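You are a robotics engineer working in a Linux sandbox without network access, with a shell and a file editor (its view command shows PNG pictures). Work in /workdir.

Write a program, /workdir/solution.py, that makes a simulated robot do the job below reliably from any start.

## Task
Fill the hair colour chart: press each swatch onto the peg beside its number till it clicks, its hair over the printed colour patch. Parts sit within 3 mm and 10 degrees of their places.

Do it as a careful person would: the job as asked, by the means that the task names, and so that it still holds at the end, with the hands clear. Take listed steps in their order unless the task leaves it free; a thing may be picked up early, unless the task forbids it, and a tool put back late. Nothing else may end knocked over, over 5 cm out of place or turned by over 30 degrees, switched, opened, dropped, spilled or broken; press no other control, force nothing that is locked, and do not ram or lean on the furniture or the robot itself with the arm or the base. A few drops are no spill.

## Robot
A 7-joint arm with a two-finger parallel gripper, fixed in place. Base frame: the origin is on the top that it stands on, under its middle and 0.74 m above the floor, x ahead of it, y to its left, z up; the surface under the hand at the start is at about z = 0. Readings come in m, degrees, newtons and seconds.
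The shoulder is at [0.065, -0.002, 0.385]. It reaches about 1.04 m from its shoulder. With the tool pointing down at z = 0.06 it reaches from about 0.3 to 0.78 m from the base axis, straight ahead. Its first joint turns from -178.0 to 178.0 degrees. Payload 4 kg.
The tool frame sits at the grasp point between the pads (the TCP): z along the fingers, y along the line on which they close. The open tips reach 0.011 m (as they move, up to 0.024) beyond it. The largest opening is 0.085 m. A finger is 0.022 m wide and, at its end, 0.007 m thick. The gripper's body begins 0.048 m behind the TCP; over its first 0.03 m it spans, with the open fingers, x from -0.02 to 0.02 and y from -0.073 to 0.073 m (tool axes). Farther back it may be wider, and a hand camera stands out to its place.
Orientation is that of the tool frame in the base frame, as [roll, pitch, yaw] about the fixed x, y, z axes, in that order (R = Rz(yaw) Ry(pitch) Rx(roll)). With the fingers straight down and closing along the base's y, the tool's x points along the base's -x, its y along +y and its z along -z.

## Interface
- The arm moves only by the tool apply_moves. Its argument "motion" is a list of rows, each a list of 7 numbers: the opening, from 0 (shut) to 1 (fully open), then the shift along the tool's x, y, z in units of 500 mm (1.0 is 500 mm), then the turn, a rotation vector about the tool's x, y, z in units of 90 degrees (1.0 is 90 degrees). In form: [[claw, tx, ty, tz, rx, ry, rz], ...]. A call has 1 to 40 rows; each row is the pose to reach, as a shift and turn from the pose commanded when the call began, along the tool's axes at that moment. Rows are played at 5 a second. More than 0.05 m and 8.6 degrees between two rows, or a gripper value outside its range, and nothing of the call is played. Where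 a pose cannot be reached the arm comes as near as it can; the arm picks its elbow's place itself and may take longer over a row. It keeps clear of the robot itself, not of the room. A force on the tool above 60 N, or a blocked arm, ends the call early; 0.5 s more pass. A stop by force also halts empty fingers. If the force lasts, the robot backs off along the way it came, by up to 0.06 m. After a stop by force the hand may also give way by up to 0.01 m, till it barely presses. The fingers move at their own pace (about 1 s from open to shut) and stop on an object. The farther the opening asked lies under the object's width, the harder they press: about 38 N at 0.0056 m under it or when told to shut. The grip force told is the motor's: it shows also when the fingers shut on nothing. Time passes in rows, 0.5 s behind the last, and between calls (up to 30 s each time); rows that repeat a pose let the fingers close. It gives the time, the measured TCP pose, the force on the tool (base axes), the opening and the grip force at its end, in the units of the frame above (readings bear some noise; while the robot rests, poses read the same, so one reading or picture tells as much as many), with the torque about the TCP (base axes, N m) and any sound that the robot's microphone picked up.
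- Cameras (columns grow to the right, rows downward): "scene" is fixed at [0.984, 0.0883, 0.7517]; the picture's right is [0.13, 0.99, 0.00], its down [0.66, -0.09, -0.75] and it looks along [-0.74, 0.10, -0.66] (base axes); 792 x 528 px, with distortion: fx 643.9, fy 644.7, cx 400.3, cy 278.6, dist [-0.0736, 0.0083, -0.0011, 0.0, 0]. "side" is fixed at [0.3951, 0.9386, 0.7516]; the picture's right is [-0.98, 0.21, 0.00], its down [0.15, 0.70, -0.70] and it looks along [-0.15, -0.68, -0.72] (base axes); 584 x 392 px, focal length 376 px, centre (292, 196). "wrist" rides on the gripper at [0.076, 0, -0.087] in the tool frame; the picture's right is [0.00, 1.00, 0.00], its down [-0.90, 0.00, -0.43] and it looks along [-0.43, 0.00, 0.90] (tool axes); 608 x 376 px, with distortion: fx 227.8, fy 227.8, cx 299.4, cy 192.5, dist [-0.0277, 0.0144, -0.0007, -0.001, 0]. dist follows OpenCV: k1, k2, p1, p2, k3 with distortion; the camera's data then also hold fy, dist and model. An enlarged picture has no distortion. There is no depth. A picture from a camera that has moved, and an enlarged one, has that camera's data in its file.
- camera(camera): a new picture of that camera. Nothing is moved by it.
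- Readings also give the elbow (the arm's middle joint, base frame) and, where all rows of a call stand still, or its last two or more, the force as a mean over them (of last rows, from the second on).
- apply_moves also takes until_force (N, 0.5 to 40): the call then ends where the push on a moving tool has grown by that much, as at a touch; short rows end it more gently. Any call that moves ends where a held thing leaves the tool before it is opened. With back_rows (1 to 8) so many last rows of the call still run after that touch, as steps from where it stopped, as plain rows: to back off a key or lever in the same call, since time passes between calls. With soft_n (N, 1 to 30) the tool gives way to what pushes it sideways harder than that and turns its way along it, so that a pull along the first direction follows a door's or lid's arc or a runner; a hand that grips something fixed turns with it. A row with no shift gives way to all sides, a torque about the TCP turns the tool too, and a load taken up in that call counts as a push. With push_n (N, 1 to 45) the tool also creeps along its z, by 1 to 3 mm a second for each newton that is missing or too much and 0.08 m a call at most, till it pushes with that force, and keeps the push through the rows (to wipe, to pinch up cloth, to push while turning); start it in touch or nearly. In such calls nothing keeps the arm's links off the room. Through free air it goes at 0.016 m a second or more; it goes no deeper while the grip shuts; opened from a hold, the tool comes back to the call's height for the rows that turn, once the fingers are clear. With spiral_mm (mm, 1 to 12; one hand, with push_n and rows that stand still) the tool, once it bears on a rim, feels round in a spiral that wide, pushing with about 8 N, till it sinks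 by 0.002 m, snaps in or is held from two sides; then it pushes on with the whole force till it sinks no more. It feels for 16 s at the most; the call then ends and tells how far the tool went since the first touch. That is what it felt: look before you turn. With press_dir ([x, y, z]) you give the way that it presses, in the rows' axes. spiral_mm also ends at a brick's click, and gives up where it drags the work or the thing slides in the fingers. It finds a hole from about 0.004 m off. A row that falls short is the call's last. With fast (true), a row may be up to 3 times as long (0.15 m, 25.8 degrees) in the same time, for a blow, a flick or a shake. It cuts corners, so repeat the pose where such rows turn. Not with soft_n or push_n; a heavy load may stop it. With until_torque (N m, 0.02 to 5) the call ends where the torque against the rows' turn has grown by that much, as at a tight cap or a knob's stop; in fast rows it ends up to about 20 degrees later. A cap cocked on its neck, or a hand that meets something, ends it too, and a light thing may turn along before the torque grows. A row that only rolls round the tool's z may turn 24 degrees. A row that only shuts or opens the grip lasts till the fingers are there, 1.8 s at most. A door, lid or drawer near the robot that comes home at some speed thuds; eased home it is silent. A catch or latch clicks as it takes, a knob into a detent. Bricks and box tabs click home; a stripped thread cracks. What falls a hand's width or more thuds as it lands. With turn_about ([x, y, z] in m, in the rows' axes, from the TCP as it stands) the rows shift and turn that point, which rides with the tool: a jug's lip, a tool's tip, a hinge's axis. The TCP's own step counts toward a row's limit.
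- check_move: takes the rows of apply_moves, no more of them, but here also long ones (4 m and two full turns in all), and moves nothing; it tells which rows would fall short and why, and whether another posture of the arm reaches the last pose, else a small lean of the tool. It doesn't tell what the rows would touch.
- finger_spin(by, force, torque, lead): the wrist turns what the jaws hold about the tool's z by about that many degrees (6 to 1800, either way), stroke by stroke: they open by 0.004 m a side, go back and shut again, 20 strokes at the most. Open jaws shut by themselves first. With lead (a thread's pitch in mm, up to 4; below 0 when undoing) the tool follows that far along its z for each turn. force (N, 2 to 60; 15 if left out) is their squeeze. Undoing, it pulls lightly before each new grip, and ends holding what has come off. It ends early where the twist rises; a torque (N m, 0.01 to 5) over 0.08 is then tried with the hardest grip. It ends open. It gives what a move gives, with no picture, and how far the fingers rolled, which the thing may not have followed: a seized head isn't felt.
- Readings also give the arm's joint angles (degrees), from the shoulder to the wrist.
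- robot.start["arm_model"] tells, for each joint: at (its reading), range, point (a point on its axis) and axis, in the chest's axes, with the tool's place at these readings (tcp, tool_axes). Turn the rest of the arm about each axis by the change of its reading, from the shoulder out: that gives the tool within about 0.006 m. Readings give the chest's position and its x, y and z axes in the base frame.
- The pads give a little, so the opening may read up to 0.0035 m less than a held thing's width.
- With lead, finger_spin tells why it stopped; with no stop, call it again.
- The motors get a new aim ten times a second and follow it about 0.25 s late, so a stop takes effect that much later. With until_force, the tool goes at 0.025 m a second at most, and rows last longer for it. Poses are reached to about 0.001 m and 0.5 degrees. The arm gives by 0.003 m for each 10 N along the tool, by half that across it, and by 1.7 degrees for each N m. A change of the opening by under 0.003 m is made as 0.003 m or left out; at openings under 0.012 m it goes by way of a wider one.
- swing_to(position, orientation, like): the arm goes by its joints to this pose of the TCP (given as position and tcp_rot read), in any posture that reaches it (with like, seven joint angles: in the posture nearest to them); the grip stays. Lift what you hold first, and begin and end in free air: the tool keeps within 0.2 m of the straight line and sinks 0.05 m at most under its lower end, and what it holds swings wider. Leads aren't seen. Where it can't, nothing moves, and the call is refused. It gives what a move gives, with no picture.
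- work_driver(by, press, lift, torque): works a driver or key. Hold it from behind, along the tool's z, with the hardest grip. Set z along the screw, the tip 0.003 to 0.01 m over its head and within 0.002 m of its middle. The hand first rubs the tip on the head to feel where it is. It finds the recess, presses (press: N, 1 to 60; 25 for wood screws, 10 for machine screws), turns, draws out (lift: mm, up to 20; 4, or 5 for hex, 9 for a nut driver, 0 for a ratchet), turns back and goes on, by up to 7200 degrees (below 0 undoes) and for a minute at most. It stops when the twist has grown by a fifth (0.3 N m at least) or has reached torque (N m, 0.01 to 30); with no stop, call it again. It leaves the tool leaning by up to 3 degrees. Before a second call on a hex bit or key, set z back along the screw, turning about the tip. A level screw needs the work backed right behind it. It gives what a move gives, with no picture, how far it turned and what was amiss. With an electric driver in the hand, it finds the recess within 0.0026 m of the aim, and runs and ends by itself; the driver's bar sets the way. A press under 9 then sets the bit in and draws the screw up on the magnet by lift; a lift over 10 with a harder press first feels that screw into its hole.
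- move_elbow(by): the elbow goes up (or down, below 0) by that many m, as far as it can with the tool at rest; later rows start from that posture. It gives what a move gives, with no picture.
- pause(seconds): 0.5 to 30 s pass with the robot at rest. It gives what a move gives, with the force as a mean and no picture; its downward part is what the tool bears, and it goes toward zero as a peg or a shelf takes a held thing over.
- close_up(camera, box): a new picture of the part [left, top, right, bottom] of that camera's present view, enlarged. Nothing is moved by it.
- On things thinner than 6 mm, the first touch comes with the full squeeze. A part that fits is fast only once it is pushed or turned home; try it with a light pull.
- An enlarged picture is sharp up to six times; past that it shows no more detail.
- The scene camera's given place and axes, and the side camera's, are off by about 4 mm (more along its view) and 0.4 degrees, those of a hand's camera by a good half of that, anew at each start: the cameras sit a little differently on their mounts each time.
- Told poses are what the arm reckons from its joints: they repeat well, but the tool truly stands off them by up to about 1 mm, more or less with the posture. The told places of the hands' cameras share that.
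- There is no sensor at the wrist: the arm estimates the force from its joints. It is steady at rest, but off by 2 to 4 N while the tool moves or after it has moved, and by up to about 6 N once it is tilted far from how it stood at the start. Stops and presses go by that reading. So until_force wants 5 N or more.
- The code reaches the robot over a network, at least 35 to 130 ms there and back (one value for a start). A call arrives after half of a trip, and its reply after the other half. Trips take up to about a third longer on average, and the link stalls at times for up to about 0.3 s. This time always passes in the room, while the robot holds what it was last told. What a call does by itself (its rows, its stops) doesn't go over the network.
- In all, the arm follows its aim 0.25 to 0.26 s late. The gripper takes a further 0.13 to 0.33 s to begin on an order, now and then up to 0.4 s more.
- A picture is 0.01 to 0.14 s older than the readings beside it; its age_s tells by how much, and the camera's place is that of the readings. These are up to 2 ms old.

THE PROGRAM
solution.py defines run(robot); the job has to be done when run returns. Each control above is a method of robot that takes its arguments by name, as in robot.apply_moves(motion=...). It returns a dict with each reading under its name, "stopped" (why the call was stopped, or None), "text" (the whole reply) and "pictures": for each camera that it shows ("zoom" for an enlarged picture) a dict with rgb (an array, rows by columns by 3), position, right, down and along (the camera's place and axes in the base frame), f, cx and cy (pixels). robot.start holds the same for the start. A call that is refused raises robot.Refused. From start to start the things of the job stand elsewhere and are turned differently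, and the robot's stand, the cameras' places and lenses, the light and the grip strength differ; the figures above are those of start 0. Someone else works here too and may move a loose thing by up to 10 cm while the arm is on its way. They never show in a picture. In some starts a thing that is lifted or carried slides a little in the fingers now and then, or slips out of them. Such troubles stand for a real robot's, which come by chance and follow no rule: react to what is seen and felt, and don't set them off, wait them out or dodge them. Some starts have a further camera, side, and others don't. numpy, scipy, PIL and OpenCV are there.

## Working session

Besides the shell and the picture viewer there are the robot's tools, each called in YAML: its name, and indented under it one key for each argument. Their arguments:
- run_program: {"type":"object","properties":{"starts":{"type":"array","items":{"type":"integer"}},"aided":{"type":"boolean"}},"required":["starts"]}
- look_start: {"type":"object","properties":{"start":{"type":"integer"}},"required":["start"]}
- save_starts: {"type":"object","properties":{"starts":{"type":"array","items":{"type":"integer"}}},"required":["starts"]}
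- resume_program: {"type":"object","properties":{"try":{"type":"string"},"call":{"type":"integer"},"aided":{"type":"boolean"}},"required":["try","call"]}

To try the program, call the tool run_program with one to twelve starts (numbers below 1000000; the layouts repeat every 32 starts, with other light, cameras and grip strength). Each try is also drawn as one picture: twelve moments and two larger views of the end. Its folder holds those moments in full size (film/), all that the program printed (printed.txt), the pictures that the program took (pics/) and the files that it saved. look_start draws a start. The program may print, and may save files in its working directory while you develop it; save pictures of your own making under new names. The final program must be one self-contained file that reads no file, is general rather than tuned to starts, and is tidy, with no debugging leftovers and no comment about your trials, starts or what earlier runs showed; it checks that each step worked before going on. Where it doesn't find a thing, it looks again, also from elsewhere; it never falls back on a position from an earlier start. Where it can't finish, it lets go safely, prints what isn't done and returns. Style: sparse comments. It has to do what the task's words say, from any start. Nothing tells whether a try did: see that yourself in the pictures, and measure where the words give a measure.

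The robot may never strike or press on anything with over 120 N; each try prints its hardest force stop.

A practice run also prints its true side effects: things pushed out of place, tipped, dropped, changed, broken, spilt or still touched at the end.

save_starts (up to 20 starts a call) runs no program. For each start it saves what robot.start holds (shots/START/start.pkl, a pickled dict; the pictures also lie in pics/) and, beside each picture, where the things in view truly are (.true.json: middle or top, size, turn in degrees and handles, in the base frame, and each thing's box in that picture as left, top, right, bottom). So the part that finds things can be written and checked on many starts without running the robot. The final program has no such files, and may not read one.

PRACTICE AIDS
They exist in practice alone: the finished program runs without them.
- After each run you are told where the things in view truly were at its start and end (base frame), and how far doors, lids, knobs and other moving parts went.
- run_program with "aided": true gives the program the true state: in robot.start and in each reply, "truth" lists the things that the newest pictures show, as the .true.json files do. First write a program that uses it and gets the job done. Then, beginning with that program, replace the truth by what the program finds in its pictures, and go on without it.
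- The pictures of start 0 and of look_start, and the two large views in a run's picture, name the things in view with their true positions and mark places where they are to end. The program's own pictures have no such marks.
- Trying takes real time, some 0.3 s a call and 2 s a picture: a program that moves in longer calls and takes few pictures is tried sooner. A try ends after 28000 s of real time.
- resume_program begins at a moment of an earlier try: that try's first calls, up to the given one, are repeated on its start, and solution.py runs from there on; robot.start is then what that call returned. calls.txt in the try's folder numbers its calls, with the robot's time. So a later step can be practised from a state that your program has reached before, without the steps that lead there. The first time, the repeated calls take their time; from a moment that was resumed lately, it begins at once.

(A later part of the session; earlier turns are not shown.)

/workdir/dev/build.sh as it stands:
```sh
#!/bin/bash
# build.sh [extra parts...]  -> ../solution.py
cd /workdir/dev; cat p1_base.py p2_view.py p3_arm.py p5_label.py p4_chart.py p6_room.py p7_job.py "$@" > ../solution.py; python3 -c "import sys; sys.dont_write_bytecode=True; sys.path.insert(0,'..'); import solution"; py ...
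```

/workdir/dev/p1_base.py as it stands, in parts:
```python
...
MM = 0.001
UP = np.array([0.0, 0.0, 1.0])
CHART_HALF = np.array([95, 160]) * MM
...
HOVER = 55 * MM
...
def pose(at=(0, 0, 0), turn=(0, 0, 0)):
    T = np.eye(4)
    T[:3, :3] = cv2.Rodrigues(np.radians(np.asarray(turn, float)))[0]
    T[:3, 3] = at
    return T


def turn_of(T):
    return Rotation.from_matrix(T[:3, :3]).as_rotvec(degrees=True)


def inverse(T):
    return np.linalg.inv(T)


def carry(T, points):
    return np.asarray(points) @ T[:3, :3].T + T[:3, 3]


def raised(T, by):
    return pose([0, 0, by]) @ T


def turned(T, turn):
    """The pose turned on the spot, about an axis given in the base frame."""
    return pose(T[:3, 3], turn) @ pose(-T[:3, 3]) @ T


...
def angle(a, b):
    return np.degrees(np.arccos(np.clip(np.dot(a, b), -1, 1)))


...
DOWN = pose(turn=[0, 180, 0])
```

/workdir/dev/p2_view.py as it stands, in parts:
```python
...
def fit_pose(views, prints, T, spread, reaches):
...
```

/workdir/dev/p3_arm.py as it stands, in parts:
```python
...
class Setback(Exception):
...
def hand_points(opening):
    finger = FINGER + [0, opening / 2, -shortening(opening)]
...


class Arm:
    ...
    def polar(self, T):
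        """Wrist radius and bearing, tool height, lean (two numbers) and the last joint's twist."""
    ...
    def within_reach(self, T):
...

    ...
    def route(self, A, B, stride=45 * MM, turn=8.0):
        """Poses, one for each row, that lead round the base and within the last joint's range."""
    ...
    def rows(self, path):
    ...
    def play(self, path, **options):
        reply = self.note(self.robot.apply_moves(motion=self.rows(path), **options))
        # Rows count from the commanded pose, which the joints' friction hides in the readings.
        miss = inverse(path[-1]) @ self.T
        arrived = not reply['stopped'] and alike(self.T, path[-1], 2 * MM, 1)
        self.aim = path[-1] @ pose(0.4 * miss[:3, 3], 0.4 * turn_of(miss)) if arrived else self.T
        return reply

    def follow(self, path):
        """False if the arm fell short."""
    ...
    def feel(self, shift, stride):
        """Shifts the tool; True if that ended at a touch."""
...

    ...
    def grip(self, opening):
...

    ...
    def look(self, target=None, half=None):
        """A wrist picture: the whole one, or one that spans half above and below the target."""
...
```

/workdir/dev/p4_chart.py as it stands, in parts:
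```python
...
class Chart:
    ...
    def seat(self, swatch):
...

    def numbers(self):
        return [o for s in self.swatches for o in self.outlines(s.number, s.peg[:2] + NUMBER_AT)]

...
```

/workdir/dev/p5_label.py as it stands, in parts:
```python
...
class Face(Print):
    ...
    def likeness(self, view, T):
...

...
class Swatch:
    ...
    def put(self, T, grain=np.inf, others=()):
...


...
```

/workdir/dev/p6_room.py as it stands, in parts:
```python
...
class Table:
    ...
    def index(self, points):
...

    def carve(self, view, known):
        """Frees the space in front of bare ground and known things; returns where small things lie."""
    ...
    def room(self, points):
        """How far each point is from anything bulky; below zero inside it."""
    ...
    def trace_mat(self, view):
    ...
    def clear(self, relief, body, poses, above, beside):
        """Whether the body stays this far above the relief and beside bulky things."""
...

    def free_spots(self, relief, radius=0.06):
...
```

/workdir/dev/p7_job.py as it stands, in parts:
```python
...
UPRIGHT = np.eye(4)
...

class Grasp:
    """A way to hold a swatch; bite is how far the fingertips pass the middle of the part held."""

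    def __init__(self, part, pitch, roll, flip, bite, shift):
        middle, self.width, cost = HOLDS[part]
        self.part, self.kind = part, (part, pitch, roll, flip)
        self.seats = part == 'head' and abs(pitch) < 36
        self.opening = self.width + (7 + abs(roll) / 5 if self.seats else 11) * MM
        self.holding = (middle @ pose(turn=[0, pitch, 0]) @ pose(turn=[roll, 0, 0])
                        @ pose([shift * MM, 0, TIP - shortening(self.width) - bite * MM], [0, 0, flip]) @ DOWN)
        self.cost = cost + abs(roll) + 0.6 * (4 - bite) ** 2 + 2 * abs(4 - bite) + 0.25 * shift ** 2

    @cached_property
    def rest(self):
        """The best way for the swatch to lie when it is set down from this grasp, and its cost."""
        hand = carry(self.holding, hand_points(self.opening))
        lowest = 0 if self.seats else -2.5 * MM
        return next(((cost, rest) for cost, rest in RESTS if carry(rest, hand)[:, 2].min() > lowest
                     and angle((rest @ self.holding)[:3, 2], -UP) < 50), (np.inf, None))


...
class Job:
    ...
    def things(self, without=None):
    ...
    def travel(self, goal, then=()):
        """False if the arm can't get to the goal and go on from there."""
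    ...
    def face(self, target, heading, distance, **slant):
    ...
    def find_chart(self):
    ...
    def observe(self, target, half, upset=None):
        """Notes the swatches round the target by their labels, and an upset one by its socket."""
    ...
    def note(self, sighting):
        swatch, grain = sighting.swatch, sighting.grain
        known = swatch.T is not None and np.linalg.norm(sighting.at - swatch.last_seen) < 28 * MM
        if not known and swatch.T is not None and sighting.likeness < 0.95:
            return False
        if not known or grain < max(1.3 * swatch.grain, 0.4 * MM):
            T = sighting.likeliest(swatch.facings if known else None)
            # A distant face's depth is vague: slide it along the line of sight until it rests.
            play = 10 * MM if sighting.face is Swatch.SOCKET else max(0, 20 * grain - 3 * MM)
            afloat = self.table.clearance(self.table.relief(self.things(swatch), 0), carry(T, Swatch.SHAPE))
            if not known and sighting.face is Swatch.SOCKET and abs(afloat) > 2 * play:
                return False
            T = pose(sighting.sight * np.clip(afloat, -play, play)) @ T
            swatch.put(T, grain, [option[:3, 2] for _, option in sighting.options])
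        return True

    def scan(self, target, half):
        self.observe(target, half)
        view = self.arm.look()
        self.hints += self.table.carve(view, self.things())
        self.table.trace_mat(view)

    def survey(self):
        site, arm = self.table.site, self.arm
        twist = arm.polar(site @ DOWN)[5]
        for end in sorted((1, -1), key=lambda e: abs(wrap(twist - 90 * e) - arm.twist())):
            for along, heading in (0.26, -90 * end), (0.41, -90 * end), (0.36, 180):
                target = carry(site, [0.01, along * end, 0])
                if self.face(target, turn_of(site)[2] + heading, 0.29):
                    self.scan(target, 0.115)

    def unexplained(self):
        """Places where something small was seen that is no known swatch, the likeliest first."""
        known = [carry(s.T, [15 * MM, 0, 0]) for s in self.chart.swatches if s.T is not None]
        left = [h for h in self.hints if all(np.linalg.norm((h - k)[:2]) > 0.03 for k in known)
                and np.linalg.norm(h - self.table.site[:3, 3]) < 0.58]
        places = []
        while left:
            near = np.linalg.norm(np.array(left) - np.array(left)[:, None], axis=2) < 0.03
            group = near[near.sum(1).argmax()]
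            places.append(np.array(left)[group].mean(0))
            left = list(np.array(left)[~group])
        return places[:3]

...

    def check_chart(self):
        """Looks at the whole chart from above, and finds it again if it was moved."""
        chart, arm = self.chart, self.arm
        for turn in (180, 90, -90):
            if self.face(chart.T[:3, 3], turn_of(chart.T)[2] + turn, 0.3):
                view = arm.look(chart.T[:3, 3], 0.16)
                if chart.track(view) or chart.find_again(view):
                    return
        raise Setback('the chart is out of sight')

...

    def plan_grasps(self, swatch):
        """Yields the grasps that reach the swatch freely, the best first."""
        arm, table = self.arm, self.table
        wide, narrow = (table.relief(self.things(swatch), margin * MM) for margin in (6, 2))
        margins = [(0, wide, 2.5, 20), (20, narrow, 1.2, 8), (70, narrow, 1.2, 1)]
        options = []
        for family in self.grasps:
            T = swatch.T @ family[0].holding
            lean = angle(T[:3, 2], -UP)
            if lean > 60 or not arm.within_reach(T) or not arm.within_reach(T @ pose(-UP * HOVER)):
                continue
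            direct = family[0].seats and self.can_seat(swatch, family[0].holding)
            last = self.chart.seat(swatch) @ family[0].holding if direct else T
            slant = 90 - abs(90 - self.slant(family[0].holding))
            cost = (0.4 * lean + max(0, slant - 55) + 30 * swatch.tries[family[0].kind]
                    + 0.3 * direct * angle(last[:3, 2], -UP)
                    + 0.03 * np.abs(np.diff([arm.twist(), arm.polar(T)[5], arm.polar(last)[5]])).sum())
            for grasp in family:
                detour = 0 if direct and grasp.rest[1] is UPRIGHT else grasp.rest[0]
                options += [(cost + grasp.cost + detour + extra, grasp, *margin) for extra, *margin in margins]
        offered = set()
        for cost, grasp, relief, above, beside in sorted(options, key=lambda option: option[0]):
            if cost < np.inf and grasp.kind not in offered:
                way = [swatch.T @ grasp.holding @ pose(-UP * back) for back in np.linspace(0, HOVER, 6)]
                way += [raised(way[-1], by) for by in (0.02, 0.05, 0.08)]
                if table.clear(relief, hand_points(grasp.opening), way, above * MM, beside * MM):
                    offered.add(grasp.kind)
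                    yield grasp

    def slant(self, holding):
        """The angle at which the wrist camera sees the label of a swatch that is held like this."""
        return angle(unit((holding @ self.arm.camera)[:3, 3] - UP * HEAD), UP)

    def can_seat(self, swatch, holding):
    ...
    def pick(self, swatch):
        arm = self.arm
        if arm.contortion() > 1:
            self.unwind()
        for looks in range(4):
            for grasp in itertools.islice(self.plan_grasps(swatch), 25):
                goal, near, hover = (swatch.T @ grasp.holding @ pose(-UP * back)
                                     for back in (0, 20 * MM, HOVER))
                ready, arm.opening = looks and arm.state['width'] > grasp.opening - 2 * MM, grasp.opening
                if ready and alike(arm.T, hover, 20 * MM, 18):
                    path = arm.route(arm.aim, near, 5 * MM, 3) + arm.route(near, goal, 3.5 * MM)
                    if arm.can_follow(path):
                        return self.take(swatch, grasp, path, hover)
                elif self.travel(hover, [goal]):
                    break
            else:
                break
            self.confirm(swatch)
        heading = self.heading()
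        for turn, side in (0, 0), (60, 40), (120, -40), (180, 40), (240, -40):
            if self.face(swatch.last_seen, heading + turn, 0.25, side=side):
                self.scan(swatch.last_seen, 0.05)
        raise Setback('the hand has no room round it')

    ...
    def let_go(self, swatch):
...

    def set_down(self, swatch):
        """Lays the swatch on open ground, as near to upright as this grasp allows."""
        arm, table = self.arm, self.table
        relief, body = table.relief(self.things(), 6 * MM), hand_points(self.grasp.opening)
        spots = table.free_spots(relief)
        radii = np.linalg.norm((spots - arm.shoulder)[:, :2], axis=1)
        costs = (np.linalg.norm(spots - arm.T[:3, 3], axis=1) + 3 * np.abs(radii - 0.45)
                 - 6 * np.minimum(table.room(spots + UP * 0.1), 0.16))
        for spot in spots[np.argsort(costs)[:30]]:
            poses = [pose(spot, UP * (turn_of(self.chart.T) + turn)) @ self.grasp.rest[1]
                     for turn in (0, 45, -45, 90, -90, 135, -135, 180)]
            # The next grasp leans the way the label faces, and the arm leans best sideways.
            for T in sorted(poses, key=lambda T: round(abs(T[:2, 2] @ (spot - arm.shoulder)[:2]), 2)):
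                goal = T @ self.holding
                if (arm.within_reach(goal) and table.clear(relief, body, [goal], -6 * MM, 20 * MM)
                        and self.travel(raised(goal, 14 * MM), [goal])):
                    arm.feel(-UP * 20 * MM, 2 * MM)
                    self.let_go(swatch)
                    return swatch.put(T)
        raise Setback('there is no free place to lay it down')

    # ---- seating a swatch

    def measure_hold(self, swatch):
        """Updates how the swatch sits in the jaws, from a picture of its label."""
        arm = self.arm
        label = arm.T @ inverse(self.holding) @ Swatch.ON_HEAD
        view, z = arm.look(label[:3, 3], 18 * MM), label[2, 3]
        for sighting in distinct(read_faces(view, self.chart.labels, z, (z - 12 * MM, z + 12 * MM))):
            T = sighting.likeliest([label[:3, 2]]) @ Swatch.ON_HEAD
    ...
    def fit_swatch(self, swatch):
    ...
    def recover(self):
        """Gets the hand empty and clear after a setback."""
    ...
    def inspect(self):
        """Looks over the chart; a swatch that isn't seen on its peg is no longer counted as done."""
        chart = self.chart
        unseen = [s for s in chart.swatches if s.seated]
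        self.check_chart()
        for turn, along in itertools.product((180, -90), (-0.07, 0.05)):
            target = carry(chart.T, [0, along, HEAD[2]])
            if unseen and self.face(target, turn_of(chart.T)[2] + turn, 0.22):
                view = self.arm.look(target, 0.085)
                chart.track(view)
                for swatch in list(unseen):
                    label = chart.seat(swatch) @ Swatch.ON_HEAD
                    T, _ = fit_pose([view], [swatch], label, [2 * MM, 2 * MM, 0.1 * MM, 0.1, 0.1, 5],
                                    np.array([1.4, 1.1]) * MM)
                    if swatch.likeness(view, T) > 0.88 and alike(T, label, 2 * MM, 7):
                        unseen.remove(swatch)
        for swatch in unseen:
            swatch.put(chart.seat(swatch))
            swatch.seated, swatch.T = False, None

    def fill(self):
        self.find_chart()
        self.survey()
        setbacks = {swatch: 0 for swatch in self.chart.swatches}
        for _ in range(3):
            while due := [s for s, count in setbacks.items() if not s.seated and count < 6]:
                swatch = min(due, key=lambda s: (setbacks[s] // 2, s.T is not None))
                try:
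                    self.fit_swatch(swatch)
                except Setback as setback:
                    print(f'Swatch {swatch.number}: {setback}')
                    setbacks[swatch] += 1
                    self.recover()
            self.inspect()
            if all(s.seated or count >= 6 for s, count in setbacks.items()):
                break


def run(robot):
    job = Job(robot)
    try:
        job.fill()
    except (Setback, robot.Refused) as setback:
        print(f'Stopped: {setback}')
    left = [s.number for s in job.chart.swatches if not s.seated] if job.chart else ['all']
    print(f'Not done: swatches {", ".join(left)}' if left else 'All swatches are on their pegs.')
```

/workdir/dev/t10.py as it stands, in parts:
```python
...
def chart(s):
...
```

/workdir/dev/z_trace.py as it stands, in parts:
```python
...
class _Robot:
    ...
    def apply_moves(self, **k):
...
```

```bash
cd /workdir/dev; cat > ed.py <<'E'
def sub(f,a,b,n=1):
    s=open(f).read(); assert s.count(a)>=1,(f,a); open(f,'w').write(s.replace(a,b) if n==0 else s.replace(a,b,n))
def between(f,a,b,new):
    s=open(f).read(); i=s.index(a); k=s.index(b,i) if b else len(s); open(f,'w').write(s[:i]+new+s[k:])
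E
python3 - <<'E'
from ed import *
J='p7_job.py'
sub(J,'''        if not known and swatch.T is not None and sighting.likeness < 0.95:
            return False
''','''        unlikely = swatch.T is not None or self.chart.is_under(sighting.at)
        if not known and unlikely and sighting.merit < 0.915:
            return False
''')
sub('p4_chart.py','''    def numbers(self):''','''    def is_under(self, point):
        return (np.abs(carry(inverse(self.T), point)[:2]) < CHART_HALF).all()

    def numbers(self):''')
between(J,'    def scan(self','    def survey','''    def scan(self, target, half, upset=None):
        self.observe(target, half, upset)
        view = self.arm.look()
        self.hints += self.table.carve(view, self.things())
        self.table.trace_mat(view)

''')
between(J,'    def unexplained','    def check_chart','''    def unexplained(self, around, radius):
        """Places where something small was seen that is no known swatch, the likeliest first."""
        known = [carry(s.T, [15 * MM, 0, 0]) for s in self.chart.swatches if s.T is not None]
        left = [h for h in self.hints if all(np.linalg.norm((h - k)[:2]) > 0.03 for k in known)
                and np.linalg.norm(h - around) < radius]
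        places = []
        while left:
            near = np.linalg.norm(np.array(left) - np.array(left)[:, None], axis=2) < 0.03
            group = near[near.sum(1).argmax()]
            places.append(np.array(left)[group].mean(0))
            left = list(np.array(left)[~group])
        return places[:3]

    def search_steps(self, swatch):
        """Ever wider ways of looking for a swatch; yields after each."""
        last, middle = swatch.last_seen, self.chart.T[:3, 3]
        if last is not None:
            self.hints = []
            for turn, distance, half in (0, 0.2, 0.07), (90, 0.29, 0.13):
                if self.face(last, self.heading() + turn, distance):
                    yield self.scan(last, half, swatch)
            for place in self.unexplained(last, 0.13)[:1] + [last] * int(self.chart.is_under(last)):
                yield self.look_round(place, swatch)
            self.check_chart()
            yield self.observe(middle, 0.115, swatch)
            yield self.survey()
        on_chart = [carry(self.chart.T, [0, y, 0]) for y in (-0.1, 0, 0.1)]
        for places in self.unexplained(middle, 0.58), [last] * (last is not None), on_chart:
            for place in places:
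                if self.face(place, self.heading(), 0.2):
                    yield self.observe(place, 0.08, swatch)
            for place in places:
                yield self.look_round(place, swatch)

    def look_round(self, place, swatch):
        """Looks at a place from all sides, until the swatch has shown twice."""
        shown = 0
        for side, twist in itertools.product((58, -58), range(-150, 151, 60)):
            heading = np.sign(side) * twist - self.arm.polar(pose(place) @ DOWN)[5]
            if shown < 2 and self.face(place, heading, 0.32, side=side):
                shown += swatch in self.observe(place, 0.07, swatch)

    def search(self, swatch):
        if not any(swatch.T is not None for _ in self.search_steps(swatch)):
            swatch.last_seen = self.chart.T[:3, 3]
            raise Setback('it was not found')

''')
between(J,'    def plan_grasps','    def slant','''    def plan_grasps(self, swatch, lying, margins=MARGINS, most_trouble=np.inf):
        """Yields the grasps that freely reach the swatch as it is lying, the best first."""
        arm, table = self.arm, self.table
        options = []
        for family in self.grasps:
            T = lying @ family[0].holding
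            lean = angle(T[:3, 2], -UP)
            if lean > 60 or not (arm.within_reach(T) and arm.within_reach(T @ pose(-UP * HOVER))):
                continue
            direct = family[0].seats and self.can_seat(swatch, family[0].holding)
            last = self.chart.seat(swatch) @ family[0].holding if direct else T
            slant = 90 - abs(90 - self.slant(family[0].holding))
            twists = np.diff([arm.twist(), arm.polar(T)[5], arm.polar(last)[5]])
            cost = (0.4 * lean + 0.3 * direct * angle(last[:3, 2], -UP) + max(0, slant - 55)
                    + 0.03 * np.abs(twists).sum() + 30 * swatch.tries[family[0].kind])
            for grasp in family:
                trouble = 0 if direct and grasp.rest[1] is UPRIGHT else grasp.rest[0]
                if trouble < most_trouble:
                    options += [(cost + grasp.cost + trouble + m[0], grasp, *m[1:]) for m in margins]
        reliefs = {m[1]: table.relief(self.things(swatch), m[1]) for m in margins}
        offered = set()
        for _, grasp, widening, above, beside in sorted(options, key=lambda option: option[0]):
            if grasp.kind not in offered:
                way = [lying @ grasp.holding @ pose(-UP * back) for back in np.linspace(0, HOVER, 6)]
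                way += [raised(way[-1], by) for by in (0.02, 0.05, 0.08)]
                if table.clear(reliefs[widening], hand_points(grasp.opening), way, above, beside):
                    offered.add(grasp.kind)
                    yield grasp

''')
sub(J,'self.plan_grasps(swatch), 25','self.plan_grasps(swatch, swatch.T), 25')
sub(J,'''

class Grasp:''','''
# Room for the hand: a cost, and the gap beside small things, above them and beside bulky ones.
MARGINS = [(0, 6 * MM, 2.5 * MM, 20 * MM), (20, 2 * MM, 1.2 * MM, 8 * MM), (70, 2 * MM, 1.2 * MM, MM)]


class Grasp:''')
between(J,'    def set_down','    # ---- seating','''    def resting_places(self, swatch):
        """Poses on open ground for the held swatch, first those that suit its next grasp."""
        arm, table, (trouble, rest) = self.arm, self.table, self.grasp.rest
        relief, body = table.relief(self.things(), 6 * MM), hand_points(self.grasp.opening)
        spots = table.free_spots(relief)
        outward = (spots - arm.shoulder)[:, :2]
        costs = (np.linalg.norm(spots - arm.T[:3, 3], axis=1)
                 + 3 * np.abs(np.linalg.norm(outward, axis=1) - 0.45)
                 - 6 * np.minimum(table.room(spots + UP * 0.1), 0.16))
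        for choosy, k in itertools.product((True, False), np.argsort(costs)[:60:3]):
            poses = [pose(spots[k], UP * (turn_of(self.chart.T) + turn)) @ rest
                     for turn in (0, 45, -45, 90, -90, 135, -135, 180)]
            # The next grasp leans the way the label faces, and the arm leans best sideways.
            for T in sorted(poses, key=lambda T: round(abs(T[:2, 2] @ outward[k]), 2)):
                goal = T @ self.holding
                if arm.within_reach(goal) and table.clear(relief, body, [goal], -6 * MM, 20 * MM):
                    if not choosy or any(self.plan_grasps(swatch, T, MARGINS[:1], trouble)):
                        yield T

    def set_down(self, swatch):
        """Lays the swatch on open ground, as near to upright as this grasp allows."""
        for T in itertools.islice(self.resting_places(swatch), 30):
            if self.travel(raised(T @ self.holding, 14 * MM), [T @ self.holding]):
                self.arm.feel(-UP * 20 * MM, 2 * MM)
                self.let_go(swatch)
                return swatch.put(T)
        raise Setback('there is no free place to lay it down')

''')
sub(J,'fit_pose([view], [swatch], label','fit_pose([view], [swatch.label], label')
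sub(J,'if swatch.likeness(view, T)','if swatch.label.likeness(view, T)')
between(J,'    def fill(self)',None,'''    def fill(self):
        self.find_chart()
        self.survey()
        setbacks = {swatch: 0 for swatch in self.chart.swatches}
        for _ in range(3):
            while due := [s for s, count in setbacks.items() if not s.seated and count < 8]:
                swatch = min(due, key=lambda s: (setbacks[s] // 2, s.T is not None))
                try:
                    self.fit_swatch(swatch)
                except Setback as setback:
                    print(f'Swatch {swatch.number}: {setback}')
                    setbacks[swatch] += 1
                    self.recover()
            self.inspect()
            if all(s.seated or count >= 8 for s, count in setbacks.items()):
                break

    def withdraw(self):
        with suppress(Setback, self.robot.Refused):
            self.recover()
            self.arm.follow(self.way(raised(self.arm.aim, max(0, 0.18 - self.arm.aim[2, 3]))))


def run(robot):
    job = Job(robot)
    try:
        job.fill()
    except (Setback, robot.Refused) as setback:
        print(f'Stopped: {setback}')
    job.withdraw()
    left = [s.number for s in job.chart.swatches if not s.seated] if job.chart else ['all']
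    print(f'Swatches not done: {", ".join(left)}' if left else 'All swatches are on their pegs.')
''')
sub('p3_arm.py','''        reply = self.note(self.robot.apply_moves(motion=self.rows(path), **options))
''','''        try:
            reply = self.note(self.robot.apply_moves(motion=self.rows(path), **options))
        except self.robot.Refused as refusal:
            raise Setback(refusal) from refusal
''')
E
cat > z_drop.py <<'E'


def _work(self, s):
    for _ in range(4):
        try:
            self.fit_swatch(s); _SUM.append(f'{s.number} OK@{self.arm.state["time"]:.0f}'); break
        except Setback as e:
            print(f'Swatch {s.number}: {e}'); self.recover()
def _fill(self):
    self.find_chart(); self.survey()
    rng = np.random.default_rng(int(abs(self.chart.T[0, 3]) * 1e7)); arm = self.arm
    for s in self.chart.swatches:
        if s.T is None: _work(self, s)
    for s in rng.permutation(self.chart.swatches):
        if arm.state['time'] > 300: break
        if s.seated or s.T is None: continue
        try:
            self.pick(s)
            goal = raised(self.chart.seat(s) @ self.holding, 28 * MM)
            path = self.way(goal); k = int(rng.integers(2, len(path)))
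            arm.follow(path[:k])
            a = rng.uniform(0, 360); T = turned(raised(arm.aim, 0.012), rng.uniform(15, 45) * np.array([np.cos(a), np.sin(a), 0]))
            if arm.within_reach(T) and self.table.clear(self.table.relief(self.things(), 2 * MM), hand_points(0.04), [T], 0.01, 0.02): arm.follow(arm.route(arm.aim, T))
            arm.grip(arm.state['width'] + 0.015); _SUM.append(f'{s.number} dropped@{arm.state["time"]:.0f}')
        except Setback as e: print('DROP FAILED', e); _SUM.append(f'{s.number} {e}'[:50])
        self.recover(); _work(self, s)
Job.fill = _fill
E
./build.sh z_drop.py z_trace.py
```

```text
1606 ../solution.py
```

run_program:
  starts: [19,1,2,3,5,12,14,20]

```text
start 19: the program ran to its end; ended at 337 s after 233 calls; force stops 0; side effects: none; picture: runs/015_start19/film.png
truly, at the start (base frame, m): black hair swatch middle [0.386, -0.107, 0.016], turned 93.0 degrees; chestnut hair swatch middle [0.456, 0.006, 0.013], turned 68.0 degrees; ash hair swatch middle [0.419, 0.506, 0.016], turned 141.0 degrees; golden hair swatch middle [0.386, 0.061, 0.016], turned 95.0 degrees; blonde hair swatch middle [0.386, 0.629, 0.016], turned 93.0 degrees; cherry hair swatch middle [0.341, 0.449, 0.016], turned -88.0 degrees; copper hair swatch middle [0.296, 0.517, 0.016], turned 93.0 degrees; honey hair swatch middle [0.231, -0.034, 0.011], turned -75.0 degrees; slate hair swatch middle [0.316, -0.07, 0.016], turned 44.0 degrees; silver hair swatch middle [0.224, 0.587, 0.011], turned -34.0 degrees; rose hair swatch middle [0.266, -0.138, 0.016], turned -156.0 degrees; violet hair swatch middle [0.316, 0.04, 0.016], turned 4.0 degrees; navy hair swatch middle [0.386, 0.573, 0.016], turned 95.0 degrees; lagoon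 hair swatch middle [0.416, -0.062, 0.016], turned -77.0 degrees; moss hair swatch middle [0.296, 0.63, 0.016], turned 95.0 degrees; hair colour chart middle [0.345, 0.26, 0.019], turned 90.0 degrees
truly, at the end (base frame, m): black hair swatch middle [0.292, 0.127, 0.03], turned 90.0 degrees; chestnut hair swatch middle [0.457, 0.006, 0.013], turned 68.0 degrees; ash hair swatch middle [0.419, 0.506, 0.016], turned 141.0 degrees; golden hair swatch middle [0.386, 0.061, 0.016], turned 95.0 degrees; blonde hair swatch middle [0.386, 0.629, 0.016], turned 93.0 degrees; cherry hair swatch middle [0.341, 0.449, 0.016], turned -88.0 degrees; copper hair swatch middle [0.296, 0.517, 0.016], turned 93.0 degrees; honey hair swatch middle [0.35, 0.247, 0.03], turned 90.0 degrees; slate hair swatch middle [0.316, -0.07, 0.016], turned 44.0 degrees; silver hair swatch middle [0.224, 0.587, 0.011], turned -34.0 degrees; rose hair swatch middle [0.267, -0.138, 0.016], turned -156.0 degrees; violet hair swatch middle [0.316, 0.04, 0.016], turned 4.0 degrees; navy hair swatch middle [0.386, 0.573, 0.016], turned 95.0 degrees; lagoon hair swatch middle [0.416, -0.062, 0.016], turned -77.0 degrees; moss hair swatch middle [0.296, 0.63, 0.016], turned 95.0 degrees; hair colour chart middle [0.345, 0.26, 0.019], turned 90.0 degrees
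                                                                                                                                                                                                                                                                                                                                                                                                                                                                                                                                                                                                                                                                                                                                                                                                                                                                                                                                                                                                                                                                                                                                                                                                                                                                                                                                                                                                                                                                                                                                                                                                                                                                                                                                                                                                                                                                                                                                                                                                                                                                                                                                                                                                                                                                       
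SUMMARY t 337.3 snaps 2 swings 3 peak 32 left ['4', '7', '8', '10', '26', '34', '45', '48', '52', '57', '63', '71', '75'] ['39 laid ends105', '39 laid ends45', '39 OK@135', '1 dropped@152', '1@197: it is no longer where it was', '1@208: it is no longer where it was', '1 laid faces165', '1 laid ends45', '1 OK@336']

start 1: the program ran to its end; ended at 483 s after 327 calls; force stops 0; side effects: none; picture: runs/015_start1/film.png
truly, at the start (base frame, m): black hair swatch middle [0.383, -0.058, 0.016], turned 158.0 degrees; chestnut hair swatch middle [0.386, 0.054, 0.016], turned 90.0 degrees; ash hair swatch middle [0.431, 0.557, 0.015], turned 80.0 degrees; golden hair swatch middle [0.386, 0.111, 0.016], turned 95.0 degrees; blonde hair swatch middle [0.417, 0.702, 0.015], turned 144.0 degrees; cherry hair swatch middle [0.304, 0.514, 0.016], turned -170.0 degrees; copper hair swatch middle [0.296, 0.567, 0.016], turned 93.0 degrees; honey hair swatch middle [0.246, 0.06, 0.015], turned 104.0 degrees; slate hair swatch middle [0.273, -0.002, 0.016], turned 133.0 degrees; silver hair swatch middle [0.274, 0.621, 0.016], turned -47.0 degrees; rose hair swatch middle [0.296, -0.056, 0.016], turned 98.0 degrees; violet hair swatch middle [0.296, 0.109, 0.016], turned 88.0 degrees; navy hair swatch middle [0.386, 0.623, 0.016], turned 95.0 degrees; lagoon hair swatch middle [0.36, -0.002, 0.016], turned 91.0 degrees; moss hair swatch middle [0.296, 0.679, 0.016], turned 95.0 degrees; hair colour chart middle [0.345, 0.31, 0.019], turned 90.0 degrees
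truly, at the end (base frame, m): black hair swatch middle [0.383, -0.058, 0.016], turned 158.0 degrees; chestnut hair swatch middle [0.534, 0.109, 0.005], turned -45.0 degrees; ash hair swatch middle [0.431, 0.557, 0.015], turned 80.0 degrees; golden hair swatch middle [0.386, 0.111, 0.016], turned 95.0 degrees; blonde hair swatch middle [0.417, 0.702, 0.015], turned 144.0 degrees; cherry hair swatch middle [0.304, 0.514, 0.016], turned -170.0 degrees; copper hair swatch middle [0.296, 0.567, 0.016], turned 93.0 degrees; honey hair swatch middle [0.246, 0.06, 0.015], turned 104.0 degrees; slate hair swatch middle [0.273, -0.002, 0.016], turned 133.0 degrees; silver hair swatch middle [0.274, 0.621, 0.016], turned -47.0 degrees; rose hair swatch middle [0.296, -0.056, 0.016], turned 98.0 degrees; violet hair swatch middle [0.296, 0.109, 0.016], turned 88.0 degrees; navy hair swatch middle [0.386, 0.623, 0.016], turned 95.0 degrees; lagoon hair swatch middle [0.36, -0.002, 0.016], turned 91.0 degrees; moss hair swatch middle [0.296, 0.679, 0.016], turned 95.0 degrees; hair colour chart middle [0.345, 0.31, 0.019], turned 90.0 degrees
                                                                                                                                                                                                                                                                                                                                                                                                                                                                                                                                                                                                                                                                                                                                                                                                                                                                                                                                                                                                                                                                                                                                                                                                                                                                                                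                                                                                                                                                                                                                                                                                                                                                                                                                                                                                                                                                                                                                                                                                                                                             
SUMMARY t 482.6 snaps 0 swings 3 peak 4 left ['1', '4', '7', '8', '10', '26', '34', '39', '45', '48', '52', '57', '63', '71', '75'] ['4 dropped@67', '4@87: the jaws missed it', '4 laid head195', '4 laid head210', '4 laid head180', '4 laid head225', '4 laid head195', '4 laid head180', '4@230: no grasp suits its peg', '4 laid head210', '4 laid hair195', '4 laid head195', '4 laid head210', '4 laid head180', '4 laid head225', '4@418: no grasp suits its peg', '4 laid head165', '4 laid hair195', '4@481: it is no longer where it was']

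start 2: the program ran to its end; ended at 362 s after 276 calls; force stops 0; side effects: none; picture: runs/015_start2/film.png
truly, at the start (base frame, m): black hair swatch middle [0.386, -0.157, 0.016], turned 93.0 degrees; chestnut hair swatch middle [0.386, -0.046, 0.016], turned 90.0 degrees; ash hair swatch middle [0.386, 0.464, 0.016], turned 85.0 degrees; golden hair swatch middle [0.461, 0.005, 0.012], turned 52.0 degrees; blonde hair swatch middle [0.386, 0.579, 0.016], turned 93.0 degrees; cherry hair swatch middle [0.386, 0.411, 0.016], turned 94.0 degrees; copper hair swatch middle [0.296, 0.467, 0.016], turned 93.0 degrees; honey hair swatch middle [0.314, -0.056, 0.016], turned -89.0 degrees; slate hair swatch middle [0.238, -0.119, 0.014], turned 30.0 degrees; silver hair swatch middle [0.296, 0.52, 0.016], turned 82.0 degrees; rose hair swatch middle [0.279, -0.187, 0.016], turned 64.0 degrees; violet hair swatch middle [0.296, 0.009, 0.016], turned 88.0 degrees; navy hair swatch middle [0.386, 0.523, 0.016], turned 95.0 degrees; lagoon hair swatch middle [0.386, -0.101, 0.016], turned 95.0 degrees; moss hair swatch middle [0.231, 0.536, 0.011], turned -18.0 degrees; hair colour chart middle [0.345, 0.21, 0.019], turned 90.0 degrees
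truly, at the end (base frame, m): black hair swatch middle [0.386, -0.157, 0.016], turned 93.0 degrees; chestnut hair swatch middle [0.386, -0.046, 0.016], turned 90.0 degrees; ash hair swatch middle [0.385, 0.464, 0.016], turned 91.0 degrees; golden hair swatch middle [0.461, 0.005, 0.012], turned 52.0 degrees; blonde hair swatch middle [0.292, 0.317, 0.03], turned 90.0 degrees; cherry hair swatch middle [0.386, 0.411, 0.016], turned 94.0 degrees; copper hair swatch middle [0.296, 0.467, 0.016], turned 93.0 degrees; honey hair swatch middle [0.314, -0.056, 0.016], turned -89.0 degrees; slate hair swatch middle [0.35, 0.257, 0.03], turned 90.0 degrees; silver hair swatch middle [0.296, 0.52, 0.016], turned 82.0 degrees; rose hair swatch middle [0.279, -0.187, 0.016], turned 64.0 degrees; violet hair swatch middle [0.408, 0.137, 0.03], turned 90.0 degrees; navy hair swatch middle [0.408, 0.197, 0.03], turned 90.0 degrees; lagoon hair swatch middle [0.386, -0.101, 0.016], turned 95.0 degrees; moss hair swatch middle [0.231, 0.536, 0.011], turned -17.0 degrees; hair colour chart middle [0.345, 0.21, 0.019], turned 90.0 degrees
                                                                                                                                                                                                                                                                                                                                                                                                                                                                                                                                                                                                                                                                                                                                                                                                                                                                                                                                                                                                                                                                                                                                                                                                                                                                                                         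                                                                                                                                                                                                                                                                                                                                                                                                                                                                                                                                                                                                                                                                                                                                                                                                                                                                                                            
SUMMARY t 362.4 snaps 4 swings 2 peak 40 left ['1', '4', '7', '8', '26', '34', '39', '48', '52', '71', '75'] ['63 dropped@70', '63 laid ends0', '63@108: stopped in row 12: the held thing left the tool; the command', '63 OK@149', '45 the jaws missed it', '45 laid ends45', '45 OK@216', '57 dropped@228', '57 OK@257', '10 dropped@273', '10 laid ends315', '10 OK@361']

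start 3: the program ran to its end; ended at 342 s after 265 calls; force stops 0; side effects: none; picture: runs/015_start3/film.png
truly, at the start (base frame, m): black hair swatch middle [0.407, -0.06, 0.016], turned -73.0 degrees; chestnut hair swatch middle [0.415, 0.057, 0.016], turned 121.0 degrees; ash hair swatch middle [0.386, 0.564, 0.016], turned 85.0 degrees; golden hair swatch middle [0.397, 0.11, 0.016], turned 81.0 degrees; blonde hair swatch middle [0.365, 0.681, 0.016], turned 124.0 degrees; cherry hair swatch middle [0.46, 0.51, 0.012], turned -68.0 degrees; copper hair swatch middle [0.299, 0.555, 0.016], turned -45.0 degrees; honey hair swatch middle [0.261, 0.07, 0.015], turned -92.0 degrees; slate hair swatch middle [0.305, 0.004, 0.016], turned -175.0 degrees; silver hair swatch middle [0.296, 0.62, 0.016], turned 82.0 degrees; rose hair swatch middle [0.238, -0.073, 0.013], turned 33.0 degrees; violet hair swatch middle [0.296, 0.109, 0.016], turned 88.0 degrees; navy hair swatch middle [0.41, 0.617, 0.016], turned -177.0 degrees; lagoon hair swatch middle [0.423, -0.001, 0.016], turned 69.0 degrees; moss hair swatch middle [0.296, 0.679, 0.016], turned 95.0 degrees; hair colour chart middle [0.345, 0.31, 0.019], turned 90.0 degrees
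truly, at the end (base frame, m): black hair swatch middle [0.407, -0.06, 0.016], turned -73.0 degrees; chestnut hair swatch middle [0.415, 0.057, 0.016], turned 121.0 degrees; ash hair swatch middle [0.386, 0.564, 0.016], turned 85.0 degrees; golden hair swatch middle [0.397, 0.11, 0.016], turned 81.0 degrees; blonde hair swatch middle [0.366, 0.681, 0.016], turned 124.0 degrees; cherry hair swatch middle [0.35, 0.177, 0.03], turned 90.0 degrees; copper hair swatch middle [0.299, 0.555, 0.016], turned -45.0 degrees; honey hair swatch middle [0.35, 0.297, 0.03], turned 90.0 degrees; slate hair swatch middle [0.305, 0.004, 0.016], turned -175.0 degrees; silver hair swatch middle [0.296, 0.62, 0.016], turned 82.0 degrees; rose hair swatch middle [0.238, -0.073, 0.013], turned 33.0 degrees; violet hair swatch middle [0.408, 0.237, 0.03], turned 90.0 degrees; navy hair swatch middle [0.408, 0.297, 0.03], turned 90.0 degrees; lagoon hair swatch middle [0.408, 0.357, 0.03], turned 90.0 degrees; moss hair swatch middle [0.296, 0.68, 0.016], turned 95.0 degrees; hair colour chart middle [0.345, 0.31, 0.019], turned 90.0 degrees
                                                                                                                                                                                                                                                                                                                                                                                                                                                                                                                                                                                                                                                                                                                                                                                                                                                                                                                                                                                                                                                                                                                                                                                                                                                                                                             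                                                                                                                                                                                                                                                                                                                                                                                                                                                                                                                                                                                                                                                                                                                                                                                                                                                                                                                                                                                          
SUMMARY t 341.8 snaps 5 swings 2 peak 43 left ['1', '4', '7', '8', '10', '34', '45', '48', '52', '75'] ['57 the jaws missed it', '57 OK@93', '39 dropped@107', '39 laid ends315', '39 OK@203', '63 dropped@217', '63 OK@250', '71 dropped@265', '71 OK@296', '26 dropped@308', '26 OK@341']

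start 5: the program ran to its end; ended at 478 s after 338 calls; force stops 0; side effects: none; picture: runs/015_start5/film.png
truly, at the start (base frame, m): black hair swatch middle [0.386, -0.057, 0.016], turned 93.0 degrees; chestnut hair swatch middle [0.386, 0.054, 0.016], turned 90.0 degrees; ash hair swatch middle [0.386, 0.564, 0.016], turned 85.0 degrees; golden hair swatch middle [0.452, 0.099, 0.013], turned -56.0 degrees; blonde hair swatch middle [0.368, 0.645, 0.016], turned -143.0 degrees; cherry hair swatch middle [0.458, 0.509, 0.012], turned -32.0 degrees; copper hair swatch middle [0.26, 0.561, 0.016], turned -41.0 degrees; honey hair swatch middle [0.296, 0.055, 0.016], turned 95.0 degrees; slate hair swatch middle [0.296, -0.002, 0.016], turned 89.0 degrees; silver hair swatch middle [0.296, 0.62, 0.016], turned 82.0 degrees; rose hair swatch middle [0.282, -0.103, 0.011], turned -81.0 degrees; violet hair swatch middle [0.296, 0.109, 0.016], turned 88.0 degrees; navy hair swatch middle [0.454, 0.619, 0.012], turned 170.0 degrees; lagoon hair swatch middle [0.386, -0.001, 0.016], turned 95.0 degrees; moss hair swatch middle [0.298, 0.664, 0.016], turned 86.0 degrees; hair colour chart middle [0.345, 0.31, 0.019], turned 90.0 degrees
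truly, at the end (base frame, m): black hair swatch middle [0.292, 0.177, 0.03], turned 90.0 degrees; chestnut hair swatch middle [0.386, 0.054, 0.016], turned 90.0 degrees; ash hair swatch middle [0.386, 0.564, 0.016], turned 85.0 degrees; golden hair swatch middle [0.452, 0.099, 0.013], turned -56.0 degrees; blonde hair swatch middle [0.368, 0.645, 0.016], turned -143.0 degrees; cherry hair swatch middle [0.458, 0.509, 0.012], turned -32.0 degrees; copper hair swatch middle [0.35, 0.237, 0.03], turned 91.0 degrees; honey hair swatch middle [0.35, 0.297, 0.03], turned 90.0 degrees; slate hair swatch middle [0.296, -0.002, 0.016], turned 89.0 degrees; silver hair swatch middle [0.296, 0.62, 0.016], turned 82.0 degrees; rose hair swatch middle [0.282, -0.102, 0.011], turned -81.0 degrees; violet hair swatch middle [0.296, 0.108, 0.016], turned 91.0 degrees; navy hair swatch middle [0.454, 0.619, 0.012], turned 170.0 degrees; lagoon hair swatch middle [0.386, -0.001, 0.016], turned 95.0 degrees; moss hair swatch middle [0.408, 0.417, 0.03], turned 90.0 degrees; hair colour chart middle [0.345, 0.31, 0.019], turned 90.0 degrees
                                                                                                                                                                                                                                                                                                                                                                                                                                                                                                                                                                                                                                                                                                                                                                                                                                                                                                                                                                                                                                                                                                                                                                                                                                                                                                        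                                                                                                                                                                                                                                                                                                                                                                                                                                                                                                                                                                                                                                                                                                                                                                                                                                                                                                                                                         
SUMMARY t 478.2 snaps 4 swings 5 peak 46 left ['4', '7', '8', '10', '26', '45', '48', '52', '57', '63', '71'] ['39 dropped@63', '39 laid ends315', '39 OK@148', '75 dropped@164', '75 OK@192', '34 dropped@209', '34 laid head135', '34 laid hair45', '34 OK@299', '1 dropped@320', '1 laid ends90', '1 laid ends45', '1 OK@477']

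start 12: the program ran to its end; ended at 337 s after 210 calls; force stops 0; side effects: none; picture: runs/015_start12/film.png
truly, at the start (base frame, m): black hair swatch middle [0.418, -0.08, 0.016], turned -119.0 degrees; chestnut hair swatch middle [0.386, 0.054, 0.016], turned 90.0 degrees; ash hair swatch middle [0.419, 0.582, 0.016], turned -95.0 degrees; golden hair swatch middle [0.418, 0.107, 0.016], turned 15.0 degrees; blonde hair swatch middle [0.453, 0.684, 0.014], turned 107.0 degrees; cherry hair swatch middle [0.324, 0.521, 0.016], turned -81.0 degrees; copper hair swatch middle [0.234, 0.592, 0.012], turned 165.0 degrees; honey hair swatch middle [0.296, 0.055, 0.016], turned 95.0 degrees; slate hair swatch middle [0.233, 0.01, 0.013], turned -106.0 degrees; silver hair swatch middle [0.296, 0.62, 0.016], turned 82.0 degrees; rose hair swatch middle [0.282, -0.08, 0.016], turned 129.0 degrees; violet hair swatch middle [0.296, 0.109, 0.016], turned 88.0 degrees; navy hair swatch middle [0.383, 0.629, 0.016], turned -92.0 degrees; lagoon hair swatch middle [0.385, 0.005, 0.016], turned -108.0 degrees; moss hair swatch middle [0.296, 0.679, 0.016], turned 95.0 degrees; hair colour chart middle [0.345, 0.31, 0.019], turned 90.0 degrees
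truly, at the end (base frame, m): black hair swatch middle [0.418, -0.08, 0.016], turned -119.0 degrees; chestnut hair swatch middle [0.386, 0.054, 0.016], turned 90.0 degrees; ash hair swatch middle [0.419, 0.582, 0.016], turned -95.0 degrees; golden hair swatch middle [0.418, 0.107, 0.016], turned 15.0 degrees; blonde hair swatch middle [0.453, 0.684, 0.014], turned 107.0 degrees; cherry hair swatch middle [0.324, 0.521, 0.016], turned -81.0 degrees; copper hair swatch middle [0.234, 0.592, 0.012], turned 165.0 degrees; honey hair swatch middle [0.296, 0.055, 0.016], turned 95.0 degrees; slate hair swatch middle [0.35, 0.357, 0.03], turned 89.0 degrees; silver hair swatch middle [0.296, 0.62, 0.016], turned 82.0 degrees; rose hair swatch middle [0.282, -0.08, 0.016], turned 129.0 degrees; violet hair swatch middle [0.408, 0.237, 0.03], turned 90.0 degrees; navy hair swatch middle [0.383, 0.629, 0.016], turned -92.0 degrees; lagoon hair swatch middle [0.385, 0.005, 0.016], turned -108.0 degrees; moss hair swatch middle [0.296, 0.679, 0.016], turned 95.0 degrees; hair colour chart middle [0.345, 0.31, 0.019], turned 90.0 degrees
                                                                                                                                                                                                                                                                                                                                                                                                                                                                                                                                                                                                                                                                                                                                                                                                                                                                                                                                                                                                                                                                                                                                                                                                                                                                                                    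                                                                                                                                                                                                                                                                                                                                                                                                                                                                                                                                                                                                                                                                                                                                                                                                                                                                                                                                                                                                                                                                  
SUMMARY t 337.1 snaps 2 swings 2 peak 25 left ['1', '4', '7', '8', '10', '26', '34', '39', '48', '52', '63', '71', '75'] ['45 dropped@77', '45 laid faces-8', '45 laid ends315', '45 OK@272', '57 dropped@284', '57 OK@336']

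start 14: the program ran to its end; ended at 328 s after 262 calls; force stops 0; side effects: none; picture: runs/015_start14/film.png
truly, at the start (base frame, m): black hair swatch middle [0.459, -0.085, 0.011], turned 153.0 degrees; chestnut hair swatch middle [0.392, 0.053, 0.016], turned -20.0 degrees; ash hair swatch middle [0.386, 0.564, 0.016], turned 85.0 degrees; golden hair swatch middle [0.386, 0.111, 0.016], turned 95.0 degrees; blonde hair swatch middle [0.393, 0.698, 0.016], turned 121.0 degrees; cherry hair swatch middle [0.386, 0.511, 0.016], turned 94.0 degrees; copper hair swatch middle [0.253, 0.548, 0.016], turned -11.0 degrees; honey hair swatch middle [0.249, 0.051, 0.016], turned 23.0 degrees; slate hair swatch middle [0.296, -0.002, 0.016], turned 89.0 degrees; silver hair swatch middle [0.296, 0.62, 0.016], turned 82.0 degrees; rose hair swatch middle [0.276, -0.052, 0.016], turned 71.0 degrees; violet hair swatch middle [0.296, 0.109, 0.016], turned 88.0 degrees; navy hair swatch middle [0.374, 0.628, 0.016], turned -86.0 degrees; lagoon hair swatch middle [0.388, -0.009, 0.016], turned -107.0 degrees; moss hair swatch middle [0.232, 0.679, 0.013], turned -64.0 degrees; staff t-shirt middle [0.494, -0.239, 0.05], its own corners (two of the hem, then the upper outer ends) [[0.451, -0.338, 0.006], [0.469, -0.306, 0.005], [0.534, -0.336, 0.035], [0.519, -0.335, 0.008]], the middle of its top edge [0.516, -0.18, 0.082], 12% lying open
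truly, at the end (base frame, m): black hair swatch middle [0.292, 0.177, 0.03], turned 90.0 degrees; chestnut hair swatch middle [0.392, 0.053, 0.016], turned -20.0 degrees; ash hair swatch middle [0.345, 0.386, 0.027], turned -159.0 degrees; golden hair swatch middle [0.292, 0.357, 0.03], turned 90.0 degrees; blonde hair swatch middle [0.393, 0.698, 0.016], turned 121.0 degrees; cherry hair swatch middle [0.386, 0.511, 0.016], turned 94.0 degrees; copper hair swatch middle [0.35, 0.237, 0.03], turned 90.0 degrees; honey hair swatch middle [0.249, 0.051, 0.016], turned 23.0 degrees; slate hair swatch middle [0.296, -0.002, 0.016], turned 89.0 degrees; silver hair swatch middle [0.296, 0.62, 0.016], turned 82.0 degrees; rose hair swatch middle [0.276, -0.052, 0.016], turned 71.0 degrees; violet hair swatch middle [0.408, 0.237, 0.03], turned 90.0 degrees; navy hair swatch middle [0.374, 0.628, 0.016], turned -86.0 degrees; lagoon hair swatch middle [0.388, -0.009, 0.016], turned -107.0 degrees; moss hair swatch middle [0.232, 0.679, 0.013], turned -64.0 degrees; hair colour chart middle [0.345, 0.31, 0.019], turned 90.0 degrees
                                                                                                                                                                                                                                                                                                                                                                                                                                                                                                                                                                                                                                                                                                                                                                                                                                                                                                                                                                                                                                                                                                                                                                                                                                                                                                     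                                                                                                                                                                                                                                                                                                                                                                                                                                                                                                                                                                                                                                                                                                                                                                                        
SUMMARY t 328.2 snaps 4 swings 1 peak 32 left ['4', '7', '10', '26', '39', '45', '48', '52', '63', '71', '75'] ['1 the hand has no room round it', '1@107: its label does not show in the hand', '1 laid head32', '1 OK@156', '8 dropped@168', '8 OK@197', '57 dropped@209', '57 OK@241', '7 dropped@254', '7@263: it is no longer where it was', '7@269: it is no longer where it was', '7@275: it is no longer where it was', '7@282: it is no longer where it was', '34 dropped@299', '34 OK@327']

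start 20: the program ran to its end; ended at 475 s after 400 calls; force stops 0; side effects: none; picture: runs/015_start20/film.png
truly, at the start (base frame, m): black hair swatch middle [0.197, -0.207, 0.016], turned 48.0 degrees; chestnut hair swatch middle [0.316, -0.175, 0.014], turned -119.0 degrees; ash hair swatch middle [0.685, 0.182, 0.012], turned 167.0 degrees; golden hair swatch middle [0.316, -0.088, 0.016], turned 50.0 degrees; blonde hair swatch middle [0.718, 0.313, 0.016], turned 48.0 degrees; cherry hair swatch middle [0.599, 0.195, 0.016], turned 49.0 degrees; copper hair swatch middle [0.575, 0.298, 0.016], turned 48.0 degrees; honey hair swatch middle [0.211, -0.07, 0.016], turned 179.0 degrees; slate hair swatch middle [0.172, -0.105, 0.016], turned 44.0 degrees; silver hair swatch middle [0.578, 0.376, 0.015], turned -70.0 degrees; rose hair swatch middle [0.142, -0.145, 0.016], turned 5.0 degrees; violet hair swatch middle [0.251, -0.026, 0.016], turned 43.0 degrees; navy hair swatch middle [0.678, 0.274, 0.016], turned 50.0 degrees; lagoon hair swatch middle [0.237, -0.167, 0.016], turned 50.0 degrees; moss hair swatch middle [0.654, 0.377, 0.016], turned 50.0 degrees; hair colour chart middle [0.428, 0.081, 0.019], turned 45.0 degrees
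truly, at the end (base frame, m): black hair swatch middle [0.197, -0.207, 0.016], turned 48.0 degrees; chestnut hair swatch middle [0.316, -0.175, 0.014], turned -119.0 degrees; ash hair swatch middle [0.685, 0.182, 0.012], turned 167.0 degrees; golden hair swatch middle [0.316, -0.088, 0.016], turned 50.0 degrees; blonde hair swatch middle [0.718, 0.313, 0.016], turned 48.0 degrees; cherry hair swatch middle [0.337, -0.016, 0.03], turned 45.0 degrees; copper hair swatch middle [0.575, 0.298, 0.016], turned 48.0 degrees; honey hair swatch middle [0.211, -0.07, 0.016], turned 179.0 degrees; slate hair swatch middle [0.494, -0.1, 0.025], turned 135.0 degrees; silver hair swatch middle [0.578, 0.376, 0.015], turned -70.0 degrees; rose hair swatch middle [0.378, -0.057, 0.03], turned 45.0 degrees; violet hair swatch middle [0.251, -0.026, 0.016], turned 43.0 degrees; navy hair swatch middle [0.678, 0.274, 0.016], turned 50.0 degrees; lagoon hair swatch middle [0.237, -0.167, 0.016], turned 50.0 degrees; moss hair swatch middle [0.654, 0.377, 0.016], turned 50.0 degrees; hair colour chart middle [0.428, 0.081, 0.019], turned 45.0 degrees
                                                                                                                                                                                                                                                                                                                                                                                                                                                                                                                                                                                                                                                                                                                                                                                                                                                                                                                                                                                                                                                                                                                                                                                                                                                                                               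                                                                                                                                                                                                                                                                                                                                                                                                                                                                                                                                                                                                                   
SUMMARY t 474.5 snaps 2 swings 2 peak 38 left ['1', '4', '7', '8', '10', '34', '39', '45', '48', '57', '63', '71', '75'] ['52 dropped@73', '52 laid head195', '52@113: stopped in row 5: the held thing left the tool; the commande', '52 laid head180', '52 laid head210', '52@184: stopped in row 7: the held thing left the tool; the commande', '52@204: stopped in row 11: the held thing left the tool; the command', '52 OK@234', '26 dropped@258', '26 OK@293', '45 dropped@309', '45 laid head135', '45@374: the hand has no room round it', '45@407: the hand has no room round it', '45@440: the hand has no room round it', '45@473: the hand has no room round it']
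```

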